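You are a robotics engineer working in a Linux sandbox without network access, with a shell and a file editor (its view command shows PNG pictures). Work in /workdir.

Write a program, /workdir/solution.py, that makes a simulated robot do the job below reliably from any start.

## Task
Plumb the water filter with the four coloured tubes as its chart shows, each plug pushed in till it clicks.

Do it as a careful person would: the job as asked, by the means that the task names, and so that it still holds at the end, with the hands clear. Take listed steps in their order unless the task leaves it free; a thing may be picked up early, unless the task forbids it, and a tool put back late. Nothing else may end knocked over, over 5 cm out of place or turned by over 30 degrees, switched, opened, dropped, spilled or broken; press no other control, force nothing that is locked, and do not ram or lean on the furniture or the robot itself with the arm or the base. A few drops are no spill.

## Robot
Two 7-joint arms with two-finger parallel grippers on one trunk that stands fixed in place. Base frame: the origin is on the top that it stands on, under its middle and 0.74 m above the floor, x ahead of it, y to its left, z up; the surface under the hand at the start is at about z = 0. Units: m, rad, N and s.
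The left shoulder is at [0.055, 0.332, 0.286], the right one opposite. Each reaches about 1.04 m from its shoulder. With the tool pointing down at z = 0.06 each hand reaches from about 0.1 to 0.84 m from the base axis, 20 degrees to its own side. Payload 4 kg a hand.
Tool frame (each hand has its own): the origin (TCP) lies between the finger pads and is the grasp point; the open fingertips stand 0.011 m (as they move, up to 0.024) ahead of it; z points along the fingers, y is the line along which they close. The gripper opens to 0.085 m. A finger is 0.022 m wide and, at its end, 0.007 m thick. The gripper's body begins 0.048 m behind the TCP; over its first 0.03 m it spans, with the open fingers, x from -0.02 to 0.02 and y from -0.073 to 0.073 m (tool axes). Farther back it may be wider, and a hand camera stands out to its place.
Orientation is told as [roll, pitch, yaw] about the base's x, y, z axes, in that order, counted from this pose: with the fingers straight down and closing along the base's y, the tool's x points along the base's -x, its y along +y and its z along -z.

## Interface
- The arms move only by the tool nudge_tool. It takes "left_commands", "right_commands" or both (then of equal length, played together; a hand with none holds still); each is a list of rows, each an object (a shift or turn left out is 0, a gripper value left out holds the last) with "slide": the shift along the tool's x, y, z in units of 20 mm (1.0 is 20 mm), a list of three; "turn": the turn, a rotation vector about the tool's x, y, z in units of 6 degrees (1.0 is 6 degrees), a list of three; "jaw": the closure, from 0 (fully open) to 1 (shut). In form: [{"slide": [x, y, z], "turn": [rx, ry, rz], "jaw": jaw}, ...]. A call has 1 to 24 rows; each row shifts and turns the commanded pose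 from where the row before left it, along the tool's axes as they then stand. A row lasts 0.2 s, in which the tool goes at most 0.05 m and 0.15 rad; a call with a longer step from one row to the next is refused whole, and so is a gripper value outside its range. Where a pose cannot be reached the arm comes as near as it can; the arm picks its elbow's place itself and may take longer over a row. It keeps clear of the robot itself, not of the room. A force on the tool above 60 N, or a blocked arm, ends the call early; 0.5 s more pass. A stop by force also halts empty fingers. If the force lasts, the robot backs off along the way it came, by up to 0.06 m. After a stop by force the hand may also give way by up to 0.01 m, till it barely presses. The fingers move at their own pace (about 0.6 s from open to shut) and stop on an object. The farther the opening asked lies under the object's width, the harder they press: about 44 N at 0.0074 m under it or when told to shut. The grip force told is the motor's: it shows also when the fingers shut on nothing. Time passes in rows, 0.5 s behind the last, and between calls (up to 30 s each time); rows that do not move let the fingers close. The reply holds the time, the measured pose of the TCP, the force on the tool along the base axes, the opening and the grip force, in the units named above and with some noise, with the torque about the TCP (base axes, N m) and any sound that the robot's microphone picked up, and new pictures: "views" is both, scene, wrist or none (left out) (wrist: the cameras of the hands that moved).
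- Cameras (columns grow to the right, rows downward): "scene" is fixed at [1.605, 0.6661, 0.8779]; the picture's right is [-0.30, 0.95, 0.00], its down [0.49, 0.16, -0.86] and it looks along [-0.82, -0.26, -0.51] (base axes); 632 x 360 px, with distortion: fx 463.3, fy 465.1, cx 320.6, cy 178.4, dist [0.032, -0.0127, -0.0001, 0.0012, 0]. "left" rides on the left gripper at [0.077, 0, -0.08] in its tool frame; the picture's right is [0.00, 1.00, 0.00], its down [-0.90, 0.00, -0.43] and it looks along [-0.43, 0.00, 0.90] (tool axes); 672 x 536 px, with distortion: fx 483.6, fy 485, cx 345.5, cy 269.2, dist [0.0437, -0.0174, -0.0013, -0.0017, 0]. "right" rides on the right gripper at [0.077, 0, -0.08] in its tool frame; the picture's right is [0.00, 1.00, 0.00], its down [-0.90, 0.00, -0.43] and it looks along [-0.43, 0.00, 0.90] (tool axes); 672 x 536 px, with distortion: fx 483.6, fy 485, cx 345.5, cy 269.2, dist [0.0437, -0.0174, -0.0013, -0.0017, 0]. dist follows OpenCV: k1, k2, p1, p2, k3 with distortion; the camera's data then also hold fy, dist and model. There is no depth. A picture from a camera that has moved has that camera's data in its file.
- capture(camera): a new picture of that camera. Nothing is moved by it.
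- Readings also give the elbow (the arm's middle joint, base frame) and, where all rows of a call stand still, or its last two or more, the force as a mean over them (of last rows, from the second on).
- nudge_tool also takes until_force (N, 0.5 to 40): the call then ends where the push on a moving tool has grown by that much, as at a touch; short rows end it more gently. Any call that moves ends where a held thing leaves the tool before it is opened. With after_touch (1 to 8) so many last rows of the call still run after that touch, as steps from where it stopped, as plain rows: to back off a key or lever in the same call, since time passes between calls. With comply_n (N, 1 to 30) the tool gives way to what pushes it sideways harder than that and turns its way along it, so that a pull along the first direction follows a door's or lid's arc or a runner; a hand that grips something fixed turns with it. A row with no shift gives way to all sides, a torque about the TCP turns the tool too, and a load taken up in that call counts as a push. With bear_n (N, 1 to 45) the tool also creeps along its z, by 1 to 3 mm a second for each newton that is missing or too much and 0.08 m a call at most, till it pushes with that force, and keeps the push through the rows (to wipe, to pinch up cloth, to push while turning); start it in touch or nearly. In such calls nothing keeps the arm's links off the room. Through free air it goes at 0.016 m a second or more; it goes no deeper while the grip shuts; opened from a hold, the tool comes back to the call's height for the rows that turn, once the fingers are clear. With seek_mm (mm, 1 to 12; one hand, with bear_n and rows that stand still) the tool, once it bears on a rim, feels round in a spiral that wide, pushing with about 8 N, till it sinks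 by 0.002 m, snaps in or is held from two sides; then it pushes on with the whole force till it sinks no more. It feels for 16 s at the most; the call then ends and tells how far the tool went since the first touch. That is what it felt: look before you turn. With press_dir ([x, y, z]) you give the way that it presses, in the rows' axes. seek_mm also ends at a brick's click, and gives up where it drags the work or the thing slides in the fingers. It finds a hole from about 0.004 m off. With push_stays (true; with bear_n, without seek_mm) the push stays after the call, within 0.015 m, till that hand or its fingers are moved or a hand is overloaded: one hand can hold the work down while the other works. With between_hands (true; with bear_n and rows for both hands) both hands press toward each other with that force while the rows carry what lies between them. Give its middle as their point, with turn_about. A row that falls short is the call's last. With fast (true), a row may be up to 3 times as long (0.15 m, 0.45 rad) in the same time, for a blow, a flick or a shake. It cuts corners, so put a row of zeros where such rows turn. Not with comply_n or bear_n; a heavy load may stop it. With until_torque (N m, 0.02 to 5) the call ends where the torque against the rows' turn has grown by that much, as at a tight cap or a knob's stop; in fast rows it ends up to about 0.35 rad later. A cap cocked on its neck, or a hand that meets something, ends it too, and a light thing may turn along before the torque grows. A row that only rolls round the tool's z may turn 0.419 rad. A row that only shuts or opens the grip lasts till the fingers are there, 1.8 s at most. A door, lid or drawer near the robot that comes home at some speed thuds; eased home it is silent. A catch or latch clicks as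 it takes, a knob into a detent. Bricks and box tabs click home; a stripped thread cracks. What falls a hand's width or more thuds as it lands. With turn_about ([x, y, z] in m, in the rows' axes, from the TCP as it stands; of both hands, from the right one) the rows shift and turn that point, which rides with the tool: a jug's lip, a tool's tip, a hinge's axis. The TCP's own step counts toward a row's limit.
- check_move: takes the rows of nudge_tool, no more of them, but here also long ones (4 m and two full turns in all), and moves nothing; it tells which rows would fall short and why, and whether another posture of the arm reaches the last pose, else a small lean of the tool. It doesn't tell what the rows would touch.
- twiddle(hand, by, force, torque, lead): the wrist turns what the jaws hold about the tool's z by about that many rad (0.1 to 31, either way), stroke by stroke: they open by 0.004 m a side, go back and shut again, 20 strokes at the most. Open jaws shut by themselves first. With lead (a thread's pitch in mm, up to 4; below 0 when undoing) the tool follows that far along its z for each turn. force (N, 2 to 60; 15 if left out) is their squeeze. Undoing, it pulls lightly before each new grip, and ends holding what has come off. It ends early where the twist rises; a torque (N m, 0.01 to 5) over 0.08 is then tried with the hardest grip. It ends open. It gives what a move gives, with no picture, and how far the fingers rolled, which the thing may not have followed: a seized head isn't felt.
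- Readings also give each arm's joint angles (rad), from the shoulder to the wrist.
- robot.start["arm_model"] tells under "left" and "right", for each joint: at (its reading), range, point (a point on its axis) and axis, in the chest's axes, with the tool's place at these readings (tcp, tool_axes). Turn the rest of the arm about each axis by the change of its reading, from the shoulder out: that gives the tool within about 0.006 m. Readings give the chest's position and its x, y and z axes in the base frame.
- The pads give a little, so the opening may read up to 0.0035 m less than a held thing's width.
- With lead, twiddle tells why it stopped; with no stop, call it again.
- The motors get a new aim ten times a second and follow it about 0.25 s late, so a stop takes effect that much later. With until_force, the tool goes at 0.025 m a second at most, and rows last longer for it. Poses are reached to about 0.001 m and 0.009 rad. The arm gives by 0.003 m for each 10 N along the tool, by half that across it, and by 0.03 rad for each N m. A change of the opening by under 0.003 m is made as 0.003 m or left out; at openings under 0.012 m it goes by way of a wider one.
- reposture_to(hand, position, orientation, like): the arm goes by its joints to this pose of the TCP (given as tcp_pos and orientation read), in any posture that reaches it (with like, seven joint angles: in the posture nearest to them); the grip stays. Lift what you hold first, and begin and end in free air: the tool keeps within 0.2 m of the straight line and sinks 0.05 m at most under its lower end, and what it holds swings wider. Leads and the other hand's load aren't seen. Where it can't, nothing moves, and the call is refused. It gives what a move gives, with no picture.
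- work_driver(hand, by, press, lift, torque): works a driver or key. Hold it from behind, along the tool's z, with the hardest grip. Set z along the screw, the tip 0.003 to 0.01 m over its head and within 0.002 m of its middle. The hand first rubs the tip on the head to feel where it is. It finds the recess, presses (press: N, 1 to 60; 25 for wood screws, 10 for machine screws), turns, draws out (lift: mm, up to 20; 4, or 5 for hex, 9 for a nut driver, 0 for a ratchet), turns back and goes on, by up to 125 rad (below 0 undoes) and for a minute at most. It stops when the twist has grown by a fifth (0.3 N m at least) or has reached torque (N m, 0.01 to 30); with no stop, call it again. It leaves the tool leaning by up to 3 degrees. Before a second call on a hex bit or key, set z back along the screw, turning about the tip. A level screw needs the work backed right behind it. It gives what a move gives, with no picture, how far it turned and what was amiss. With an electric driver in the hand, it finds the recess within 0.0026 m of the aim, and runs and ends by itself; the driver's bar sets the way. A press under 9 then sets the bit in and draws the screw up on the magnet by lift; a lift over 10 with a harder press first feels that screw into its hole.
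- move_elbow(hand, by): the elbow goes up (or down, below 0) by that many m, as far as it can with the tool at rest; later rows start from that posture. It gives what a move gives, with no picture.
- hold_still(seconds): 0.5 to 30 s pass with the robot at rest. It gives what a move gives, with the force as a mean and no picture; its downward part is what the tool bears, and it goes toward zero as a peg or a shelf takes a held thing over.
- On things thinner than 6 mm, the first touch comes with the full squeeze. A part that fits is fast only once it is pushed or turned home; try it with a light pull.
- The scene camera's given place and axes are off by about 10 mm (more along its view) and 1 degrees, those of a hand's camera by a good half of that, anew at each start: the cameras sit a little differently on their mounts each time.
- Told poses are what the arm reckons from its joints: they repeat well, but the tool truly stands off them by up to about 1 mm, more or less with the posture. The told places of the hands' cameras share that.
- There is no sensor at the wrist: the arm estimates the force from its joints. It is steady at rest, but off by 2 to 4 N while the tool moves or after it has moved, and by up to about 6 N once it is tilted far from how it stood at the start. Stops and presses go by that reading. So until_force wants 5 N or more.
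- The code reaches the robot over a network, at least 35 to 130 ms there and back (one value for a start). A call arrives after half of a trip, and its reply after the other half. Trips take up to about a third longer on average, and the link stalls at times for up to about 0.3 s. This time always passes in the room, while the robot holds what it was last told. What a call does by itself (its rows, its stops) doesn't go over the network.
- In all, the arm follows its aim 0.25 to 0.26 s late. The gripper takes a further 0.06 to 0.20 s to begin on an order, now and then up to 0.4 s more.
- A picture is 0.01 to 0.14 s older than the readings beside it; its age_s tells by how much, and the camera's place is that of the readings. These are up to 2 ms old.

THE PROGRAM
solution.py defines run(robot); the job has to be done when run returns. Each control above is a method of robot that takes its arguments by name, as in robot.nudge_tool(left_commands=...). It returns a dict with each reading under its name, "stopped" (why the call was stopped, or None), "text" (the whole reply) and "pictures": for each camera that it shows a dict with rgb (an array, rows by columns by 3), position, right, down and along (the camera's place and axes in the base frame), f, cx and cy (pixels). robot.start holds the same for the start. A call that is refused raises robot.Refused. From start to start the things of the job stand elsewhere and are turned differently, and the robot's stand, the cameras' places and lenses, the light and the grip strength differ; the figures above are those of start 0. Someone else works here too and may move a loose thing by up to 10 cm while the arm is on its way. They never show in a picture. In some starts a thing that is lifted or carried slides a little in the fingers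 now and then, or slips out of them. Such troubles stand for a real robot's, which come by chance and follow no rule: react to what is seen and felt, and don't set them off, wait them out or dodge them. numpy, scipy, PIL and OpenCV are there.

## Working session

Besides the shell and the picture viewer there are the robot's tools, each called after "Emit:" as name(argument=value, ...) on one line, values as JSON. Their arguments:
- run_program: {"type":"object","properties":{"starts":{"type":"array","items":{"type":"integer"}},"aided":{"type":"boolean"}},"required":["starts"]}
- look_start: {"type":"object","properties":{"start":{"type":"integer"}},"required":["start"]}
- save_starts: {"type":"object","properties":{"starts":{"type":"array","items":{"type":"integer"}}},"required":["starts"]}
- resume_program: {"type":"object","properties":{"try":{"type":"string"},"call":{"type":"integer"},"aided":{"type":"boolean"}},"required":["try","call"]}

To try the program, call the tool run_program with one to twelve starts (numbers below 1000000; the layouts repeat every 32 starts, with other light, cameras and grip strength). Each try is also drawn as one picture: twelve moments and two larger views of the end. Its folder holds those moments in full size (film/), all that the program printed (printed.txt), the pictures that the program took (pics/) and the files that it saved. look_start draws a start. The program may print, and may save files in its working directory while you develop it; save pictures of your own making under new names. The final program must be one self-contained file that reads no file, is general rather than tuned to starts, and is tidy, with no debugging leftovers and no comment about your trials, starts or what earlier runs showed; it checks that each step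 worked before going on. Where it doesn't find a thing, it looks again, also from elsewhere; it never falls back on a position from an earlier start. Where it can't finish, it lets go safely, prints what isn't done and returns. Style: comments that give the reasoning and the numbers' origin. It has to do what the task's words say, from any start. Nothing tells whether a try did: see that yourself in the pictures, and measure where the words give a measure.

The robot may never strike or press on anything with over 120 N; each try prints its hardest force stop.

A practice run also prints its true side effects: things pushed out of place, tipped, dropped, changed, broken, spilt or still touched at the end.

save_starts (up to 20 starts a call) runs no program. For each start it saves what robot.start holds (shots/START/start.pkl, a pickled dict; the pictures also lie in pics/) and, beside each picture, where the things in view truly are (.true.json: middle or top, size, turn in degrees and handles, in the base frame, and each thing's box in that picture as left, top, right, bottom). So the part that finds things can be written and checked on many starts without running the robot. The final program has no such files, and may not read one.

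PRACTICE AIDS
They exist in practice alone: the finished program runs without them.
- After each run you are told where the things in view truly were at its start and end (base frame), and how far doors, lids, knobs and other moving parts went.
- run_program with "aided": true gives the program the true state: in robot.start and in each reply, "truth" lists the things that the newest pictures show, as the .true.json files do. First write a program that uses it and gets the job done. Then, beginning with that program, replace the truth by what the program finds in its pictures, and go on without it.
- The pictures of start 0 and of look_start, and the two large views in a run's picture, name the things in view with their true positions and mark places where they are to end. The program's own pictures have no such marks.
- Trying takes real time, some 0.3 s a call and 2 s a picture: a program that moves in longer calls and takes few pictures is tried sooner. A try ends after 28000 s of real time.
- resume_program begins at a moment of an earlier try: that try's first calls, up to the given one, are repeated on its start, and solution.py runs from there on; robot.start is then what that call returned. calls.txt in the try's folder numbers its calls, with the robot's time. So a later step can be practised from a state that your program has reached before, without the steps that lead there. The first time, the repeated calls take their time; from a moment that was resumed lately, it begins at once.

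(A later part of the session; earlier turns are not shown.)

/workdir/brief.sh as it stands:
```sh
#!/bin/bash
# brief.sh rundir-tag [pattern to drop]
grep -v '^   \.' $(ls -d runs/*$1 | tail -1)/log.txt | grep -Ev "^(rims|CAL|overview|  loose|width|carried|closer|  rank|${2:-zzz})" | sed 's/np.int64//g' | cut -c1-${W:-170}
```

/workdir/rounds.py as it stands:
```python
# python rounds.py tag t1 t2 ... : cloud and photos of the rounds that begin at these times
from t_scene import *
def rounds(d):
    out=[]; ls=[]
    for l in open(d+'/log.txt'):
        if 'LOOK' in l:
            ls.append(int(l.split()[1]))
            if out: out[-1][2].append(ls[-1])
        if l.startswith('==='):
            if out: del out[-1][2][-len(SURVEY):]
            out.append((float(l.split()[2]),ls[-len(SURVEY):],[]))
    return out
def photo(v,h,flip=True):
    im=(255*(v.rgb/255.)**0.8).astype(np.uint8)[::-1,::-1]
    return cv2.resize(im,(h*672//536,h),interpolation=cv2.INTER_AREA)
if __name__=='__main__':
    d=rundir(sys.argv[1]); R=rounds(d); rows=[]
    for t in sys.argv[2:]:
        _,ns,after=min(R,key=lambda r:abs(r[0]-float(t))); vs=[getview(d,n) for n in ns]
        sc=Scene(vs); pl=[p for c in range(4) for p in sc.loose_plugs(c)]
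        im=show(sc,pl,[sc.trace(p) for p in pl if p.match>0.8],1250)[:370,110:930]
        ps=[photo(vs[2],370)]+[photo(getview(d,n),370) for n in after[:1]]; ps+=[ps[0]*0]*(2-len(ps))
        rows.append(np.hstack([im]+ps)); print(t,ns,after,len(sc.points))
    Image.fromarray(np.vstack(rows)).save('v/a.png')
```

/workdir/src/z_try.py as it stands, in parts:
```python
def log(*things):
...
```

```bash
cd /workdir && for t in 020_start16 019_start6; do grep -B4 -A5 'STOP.*force on the tool changed' runs/$t/log.txt | grep -B4 -A4 '^TROUBLE' | cut -c1-215 | sed 's/STOP.*/STOP/'; done; python rounds.py 020_start16 178 240 351 571
```

```text
   . 132 t201 rows1 p [122.3, -26.1, 26.7] off [-0.4, -0.2, -0.6] [0.2, 0.0, -0.0] F [0.8, 0.6, -0.0] w 0.0156 q [-1.08, 0.81, -0.54, 1.96, 0.07, 0.46, -1.6] room 0.051 
width 0.0156
   . 133 t204 rows7until_force p [145.8, -22.9, 92.8] off [-0.4, -0.1, 0.2] [0.2, 0.2, -0.0] F [-0.6, -1.2, 0.1] w 0.0156 q [-1.2, 0.68, -0.62, 1.92, 0.04, 0.65, -1.57] room 0.117 
   . 134 t214 rows17until_force p [71.3, 160.6, 86.8] off [7.2, -47.7, -4.3] [-4.6, -0.0, 1.3] F [-0.9, -6.2, -1.6] w 0.0156 q [-0.92, 0.83, -0.49, 1.58, 0.09, 0.46, -1.72] room 0.065 heard: thud STOP
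TROUBLE stopped in row 15 (right hand): the force on the tool changed by as much as was asked; the commanded pose now lies on the row's line, as far along as the tool g
   . 135 t215 rows2until_force p [78.4, 159.5, 85.7] off [-1.6, -1.1, -1.1] [-0.2, 0.1, 0.1] F [-2.2, -6.2, -0.4] w 0.0156 q [-0.95, 0.83, -0.5, 1.59, 0.09, 0.46, -1.7] room 0.072 
   . 136 t218 rows12until_force p [77.2, 159.8, 32.8] off [-2.8, -0.9, 2.2] [-0.2, 0.1, 0.1] F [-2.9, -7.2, 3.2] w 0.0156 q [-0.92, 0.92, -0.46, 1.61, 0.09, 0.35, -1.68] room 0.055 
   . 137 t220 rows1 p [74.3, 158.1, 34.2] off [-5.7, -2.5, 3.6] [-0.5, 0.1, 0.1] F [0.4, -2.7, 0.3] w 0.0343 q [-0.92, 0.92, -0.46, 1.61, 0.09, 0.36, -1.68] room 0.055 
   . 138 t221 rows5 p [105.2, 145.8, 92.1] off [1.6, 2.6, 0.5] [0.3, -0.2, 0.1] F [1.5, 1.6, -0.9] w 0.0343 q [-1.0, 0.79, -0.5, 1.66, 0.06, 0.44, -1.64] room 0.100 
--
   . 404 t626 repost p [139.5, -45.2, 35.0] off [-0.1, -0.8, -0.3] [-0.4, -0.0, 0.1] F [1.4, -0.1, 1.2] w 0.0053 q [-0.36, 0.61, 0.25, 2.14, -0.66, 0.36, -2.0] room 0.081 
   . 405 t628 rows5until_force p [138.5, -44.3, 83.6] off [-0.6, -0.3, -0.2] [-0.3, -0.1, 0.1] F [0.6, -0.1, -1.0] w 0.0053 q [-0.25, 0.5, 0.39, 2.11, -0.55, 0.51, -2.1] room 0.097 
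   . 406 t630 repost p [138.4, -44.2, 83.4] off [-0.5, -0.0, -0.3] [-0.2, -0.0, 0.1] F [0.4, -0.3, -0.6] w 0.0053 q [-0.12, 0.53, 0.57, 2.11, -0.7, 0.57, -1.96] room 0.097 
   . 407 t632 rows14until_force p [145.2, -40.6, 83.1] off [-31.6, -6.0, -0.7] [0.5, 0.4, 41.0] F [-4.3, 1.6, -0.9] w 0.0053 q [-0.04, 0.55, 0.67, 2.14, -0.78, 0.55, -2.21] room 0.091 STOP
TROUBLE stopped in row 6 (right hand): the force on the tool changed by as much as was asked; the commanded pose now lies on the row's line, as far along as the tool go
   . 408 t632 rows1until_force p [145.2, -40.6, 83.2] off [0.0, 0.0, 0.1] [0.0, 0.0, 0.0] F [-4.3, 1.7, -0.9] w 0.0053 q [-0.04, 0.55, 0.67, 2.14, -0.78, 0.55, -2.21] room 0.091 
   . 409 t636 rows11until_force p [146.8, -39.7, 36.3] off [1.6, 0.9, 3.6] [0.2, 0.1, 0.1] F [-3.1, 2.5, 4.0] w 0.0053 q [-0.17, 0.64, 0.5, 2.17, -0.96, 0.4, -2.03] room 0.081 STOP
   . 410 t637 rows1 p [147.8, -40.5, 35.1] off [1.0, -0.8, -1.2] [-0.4, -0.4, 0.1] F [-0.4, 1.1, 2.2] w 0.0341 q [-0.16, 0.64, 0.52, 2.17, -0.95, 0.41, -2.05] room 0.081 
   . 411 t638 rows4 p [151.5, -48.7, 93.1] off [0.7, -1.2, -0.6] [-0.2, -0.3, -0.0] F [1.3, -0.1, 0.7] w 0.0341 q [-0.02, 0.51, 0.71, 2.16, -0.75, 0.56, -2.22] room 0.086 
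   . 283 t424 rows1 p [194.5, -32.9, 29.5] off [-0.9, -0.4, -1.4] [-0.1, -0.1, -0.0] F [0.1, -0.6, 0.7] w 0.0043 q [0.47, 1.07, 0.89, 1.38, -0.87, 1.1, 0.46] room 0.077 
width 0.0043
   . 284 t424 rows1until_force p [194.8, -33.1, 32.7] off [-0.7, -0.6, -1.2] [-0.1, -0.1, -0.0] F [0.7, -0.4, -0.2] w 0.0043 q [0.47, 1.06, 0.89, 1.38, -0.87, 1.11, 0.46] room 0.081 
   . 285 t427 rows7until_force p [213.9, -76.5, 33.0] off [-11.5, 16.1, -0.9] [0.3, 0.8, -2.0] F [-2.9, 1.9, -0.2] w 0.0043 q [0.6, 1.07, 0.95, 1.43, -0.9, 1.12, 0.19] room 0.081 STOP
TROUBLE stopped in row 7 (left hand): the force on the tool changed by as much as was asked; the commanded pose now lies on the row's line, as far along as the tool got
   . 286 t428 rows1until_force p [215.0, -75.7, 32.6] off [1.1, 0.8, -0.4] [-0.0, -0.0, 0.1] F [-3.6, 2.3, 0.2] w 0.0043 q [0.59, 1.07, 0.95, 1.42, -0.9, 1.12, 0.18] room 0.079 
   . 287 t429 rows1until_force p [215.0, -75.8, 32.6] off [1.1, 0.7, -0.4] [-0.0, -0.0, 0.1] F [-3.8, 2.4, 0.4] w 0.0043 q [0.59, 1.07, 0.95, 1.42, -0.9, 1.12, 0.18] room 0.079 
   . 288 t431 rows1 p [214.2, -75.6, 32.5] off [0.3, 0.8, -0.5] [0.2, 0.3, 0.5] F [0.4, 1.1, 0.0] w 0.0343 q [0.6, 1.07, 0.95, 1.42, -0.9, 1.12, 0.18] room 0.079 
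   . 289 t433 rows5 p [217.9, -77.5, 94.9] off [3.3, -0.4, 0.9] [-0.1, -0.6, 0.1] F [-1.6, 0.2, -2.6] w 0.0348 q [0.61, 0.97, 0.98, 1.38, -0.82, 1.21, 0.13] room 0.106 
178 [106, 108, 110, 119, 121] [129] 34171
240 [146, 148, 150, 154, 157] [160, 167] 38543
351 [211, 213, 219, 221, 223] [227, 230] 45607
571 [357, 359, 361, 368, 370] [374] 42386
```

View /workdir/v/a.png

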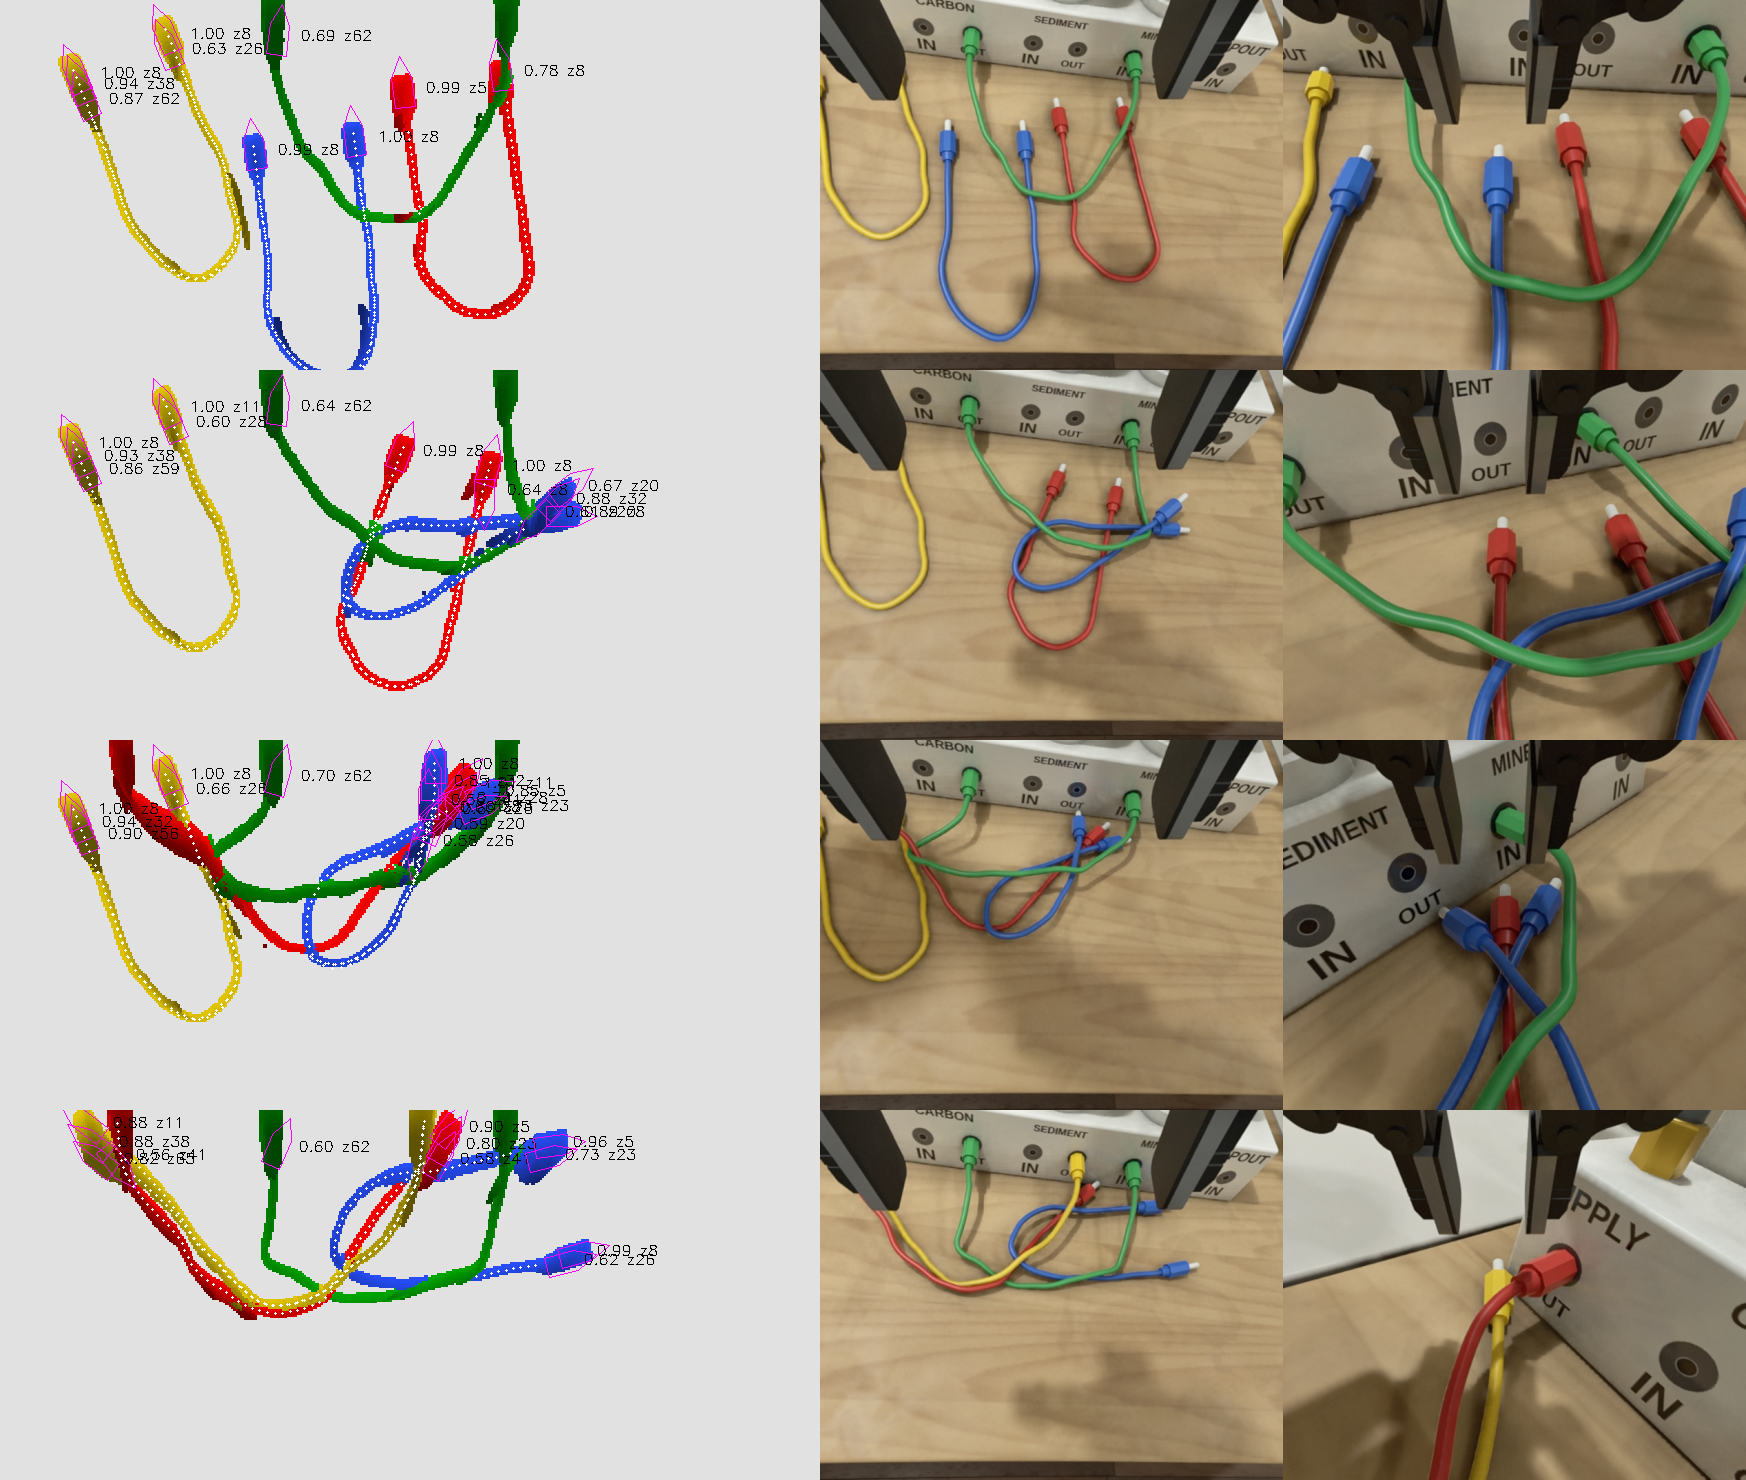

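```bash
cd /workdir && cat > t_w.py <<'E'
import re,glob,sys,numpy as np
SY=np.array([-0.215, -0.146, -0.094, -0.026, 0.026, 0.094, 0.146, 0.215])*1000
L={'r':(0,3),'y':(1,4),'g':(2,5),'b':(6,7)}
for d in sorted(sum([glob.glob('runs/%s_*'%a) for a in sys.argv[1:]],[])):
    out=[]; order=''
    for blk in open(d+'/log.txt').read().split('=== t ')[1:]:
        f=eval(re.search(r'filled (set\(\)|\{.*?\})',blk).group(1)); m=re.search(r'\nnext <(\w) (\S+) (\S+) .*> (\d)',blk)
        if not m: continue
        c,x,y,s=m.group(1),float(m.group(2)),float(m.group(3)),int(m.group(4))
        p1='\ngrip' in blk; order+=(c.upper() if p1 else c)+('!' if 'TROUBLE' in blk else '')
        for k,(a,b) in L.items():
            if a in f and b in f and (x/185)**2+((y-(SY[a]+SY[b])/2)/((SY[b]-SY[a])/2))**2<1 and not a<s<b and p1:
                out.append('t%s %s(%.0f,%.0f)->%d in %s%s'%(blk.split()[0],c,x,y,s,k,' !' if 'TROUBLE' in blk else ''))
    print(d[5:],order[:40],out)
E
python t_w.py 018 019 020
```

```text
018_start19 BbBYYrRrrrgGG!g!GR []
018_start8 BBYYRRG!GG ['t409.0 g(93,174)->2 in b !', 't434.9 g(92,174)->2 in b', 't489.4 g(122,167)->5 in b']
019_start10 BBRRGGyYyyyY []
019_start16  []
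019_start17 GgGBBYYrrrrrRrR ['t189.9 b(54,59)->7 in g', 't243.2 b(74,34)->6 in g']
019_start25  []
019_start28 RRYYbBBg!g!g!g!g!g!g!g!g!g!g!g!g!g!g!g!g ['t151.4 y(63,-160)->4 in r']
019_start6 BBRRGGYy!Y ['t355.5 y(56,-167)->4 in r']
020_start15 BBRRGgGyYyyyY []
020_start16 GGB!Rrr!r!r!bYy!y!YBBR ['t178.1 b(115,-28)->7 in g !', 't240.4 r(68,8)->0 in g']
020_start18 GGRRb!b!b!b!yYYB!bBbB ['t152.4 r(47,9)->0 in g', 't382.1 y(87,-131)->4 in r', 't464.7 b(90,-53)->7 in r !', 't464.7 b(90,-53)->7 in y !', 't464.7 b(90,-53)->7 in g !', 't610.1 b(62,-9)->6 in y', 't610.1 b(62,-9)->6 in g']
020_start2 RRGGYyYBB ['t390.0 b(31,-45)->7 in r', 't390.0 b(31,-45)->7 in y', 't390.0 b(31,-45)->7 in g', 't441.5 b(50,-51)->6 in r', 't441.5 b(50,-51)->6 in y', 't441.5 b(50,-51)->6 in g']
020_start25 GGBBYYrRrR ['t166.0 b(66,-27)->7 in g', 't236.3 b(68,11)->6 in g', 't435.1 r(85,46)->0 in g']
020_start28 RRYYbBBggggggggggggggggggggggggggggg ['t152.1 y(62,-160)->4 in r']
020_start30 RRBBgyYyYGgG ['t157.2 b(38,-56)->7 in r', 't212.7 b(121,-73)->6 in r']
020_start7 GGBBYYRrrR ['t155.2 b(67,-25)->7 in g', 't210.0 b(32,-36)->6 in g']
```

```bash
cd /workdir && ./brief.sh 020_start18 'before|touch|down short|push' | sed 's/np.float64//g; s/filled {.*//' | cut -c1-130 | tail -48; python rounds.py 020_start18 260 464 520 660
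```

```text
FREE gap -1000.0
handle <b 171.6 375.7 69.8 yaw 123.3 pitch -5.0 m0.88> 0.016 ((35.0), (23.0), True) sink 5.7 gap 3.8
free place [0.0, -200.0, 0.0] -30 cost 0.483 True to [171.62, 190.69, 69.83]
TROUBLE the fingers missed
=== t 291.5 
next <b 171.5 375.7 69.8 yaw 123.6 pitch -5.1 m0.87> 7
FREE gap -1000.0
handle <b 171.5 375.7 69.8 yaw 123.6 pitch -5.1 m0.87> 0.016 ((35.0), (23.0), True) sink 5.7 gap 3.9
free place [0.0, -200.0, 0.0] -30 cost 0.483 True to [171.52, 190.74, 69.84]
TROUBLE the fingers missed
=== t 319.0 
next <b 171.4 375.7 69.9 yaw 123.5 pitch -5.1 m0.88> 7
FREE gap -1000.0
handle <b 171.4 375.7 69.9 yaw 123.5 pitch -5.1 m0.88> 0.016 ((35.0), (23.0), True) sink 5.7 gap 3.8
free place [0.0, -200.0, 0.0] -30 cost 0.483 True to [171.42, 190.71, 69.89]
TROUBLE the fingers missed
=== t 346.4 
next <y 136.4 -162.3 8.7 yaw -18.9 pitch -1.7 m0.95> 4
FREE gap -10.8
handle <y 179.0 -176.2 4.6 yaw -18.4 pitch 0.5 m0.00> 0.006 (0, 0, False) sink 3.5 gap 4.3
free place [-50.0, 30.0, 0.0] 0 cost 0.099 False to [99.85, -141.1, 7.99]
=== t 382.1 
next <y 87.2 -130.9 7.5 yaw -11.7 pitch -0.3 m0.99> 4
grip (20, 0, False) sink 3.4 gap 3.8
=== t 426.8 
next <y 53.1 -120.4 9.9 yaw 21.8 pitch -3.4 m0.99> 1
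grip (20, 7, False) sink 0.8 gap 2.5
=== t 464.7 
next <b 89.8 -53.4 34.7 yaw 51.9 pitch 2.6 m0.98> 7
grip (20, 21, False) sink 2.4 gap 1.6
TROUBLE stopped in row 11 (left hand): the force on the tool changed by as much as was asked; the commanded pose now lies on the r
=== t 506.4 
next <b 102.4 147.1 7.2 yaw 11.8 pitch -4.1 m0.99> 6
handle <b 102.4 147.1 7.2 yaw 11.8 pitch -4.1 m0.99> 0.016 (0, 12, False) sink 1.5 gap 4.1
free place [-50.0, 0.0, 0.0] 0 cost 0.050 True to [67.45, 147.06, 7.22]
=== t 534.1 
next <b 56.8 141.1 10.9 yaw 20.5 pitch -6.2 m0.99> 7
grip (20, 7, False) sink 5.1 gap 3.0
=== t 579.5 
next <b 61.5 -29.8 8.6 yaw 40.1 pitch -7.0 m1.00> 6
FREE gap -8.8
handle <b 91.6 -5.7 11.7 yaw 41.9 pitch -1.5 m0.00> 0.006 (0, 0, False) sink 6.0 gap 4.6
free place [10.0, 10.0, 0.0] -60 cost 0.144 True to [65.36, 1.62, 10.93]
=== t 610.1 
next <b 61.8 -8.7 10.3 yaw 35.5 pitch -10.0 m0.99> 6
grip (20, 0, False) sink 6.0 gap 0.4
=== t 654.3 
RESULT [0, 1, 2, 3, 4, 5, 6, 7]
260 [176, 178, 180, 182, 184] [187] 42756
464 [320, 322, 324, 326, 328] [331] 41439
520 [348, 350, 352, 354, 356] [359] 39240
660 [462, 464, 466, 468, 470] [] 44026
```

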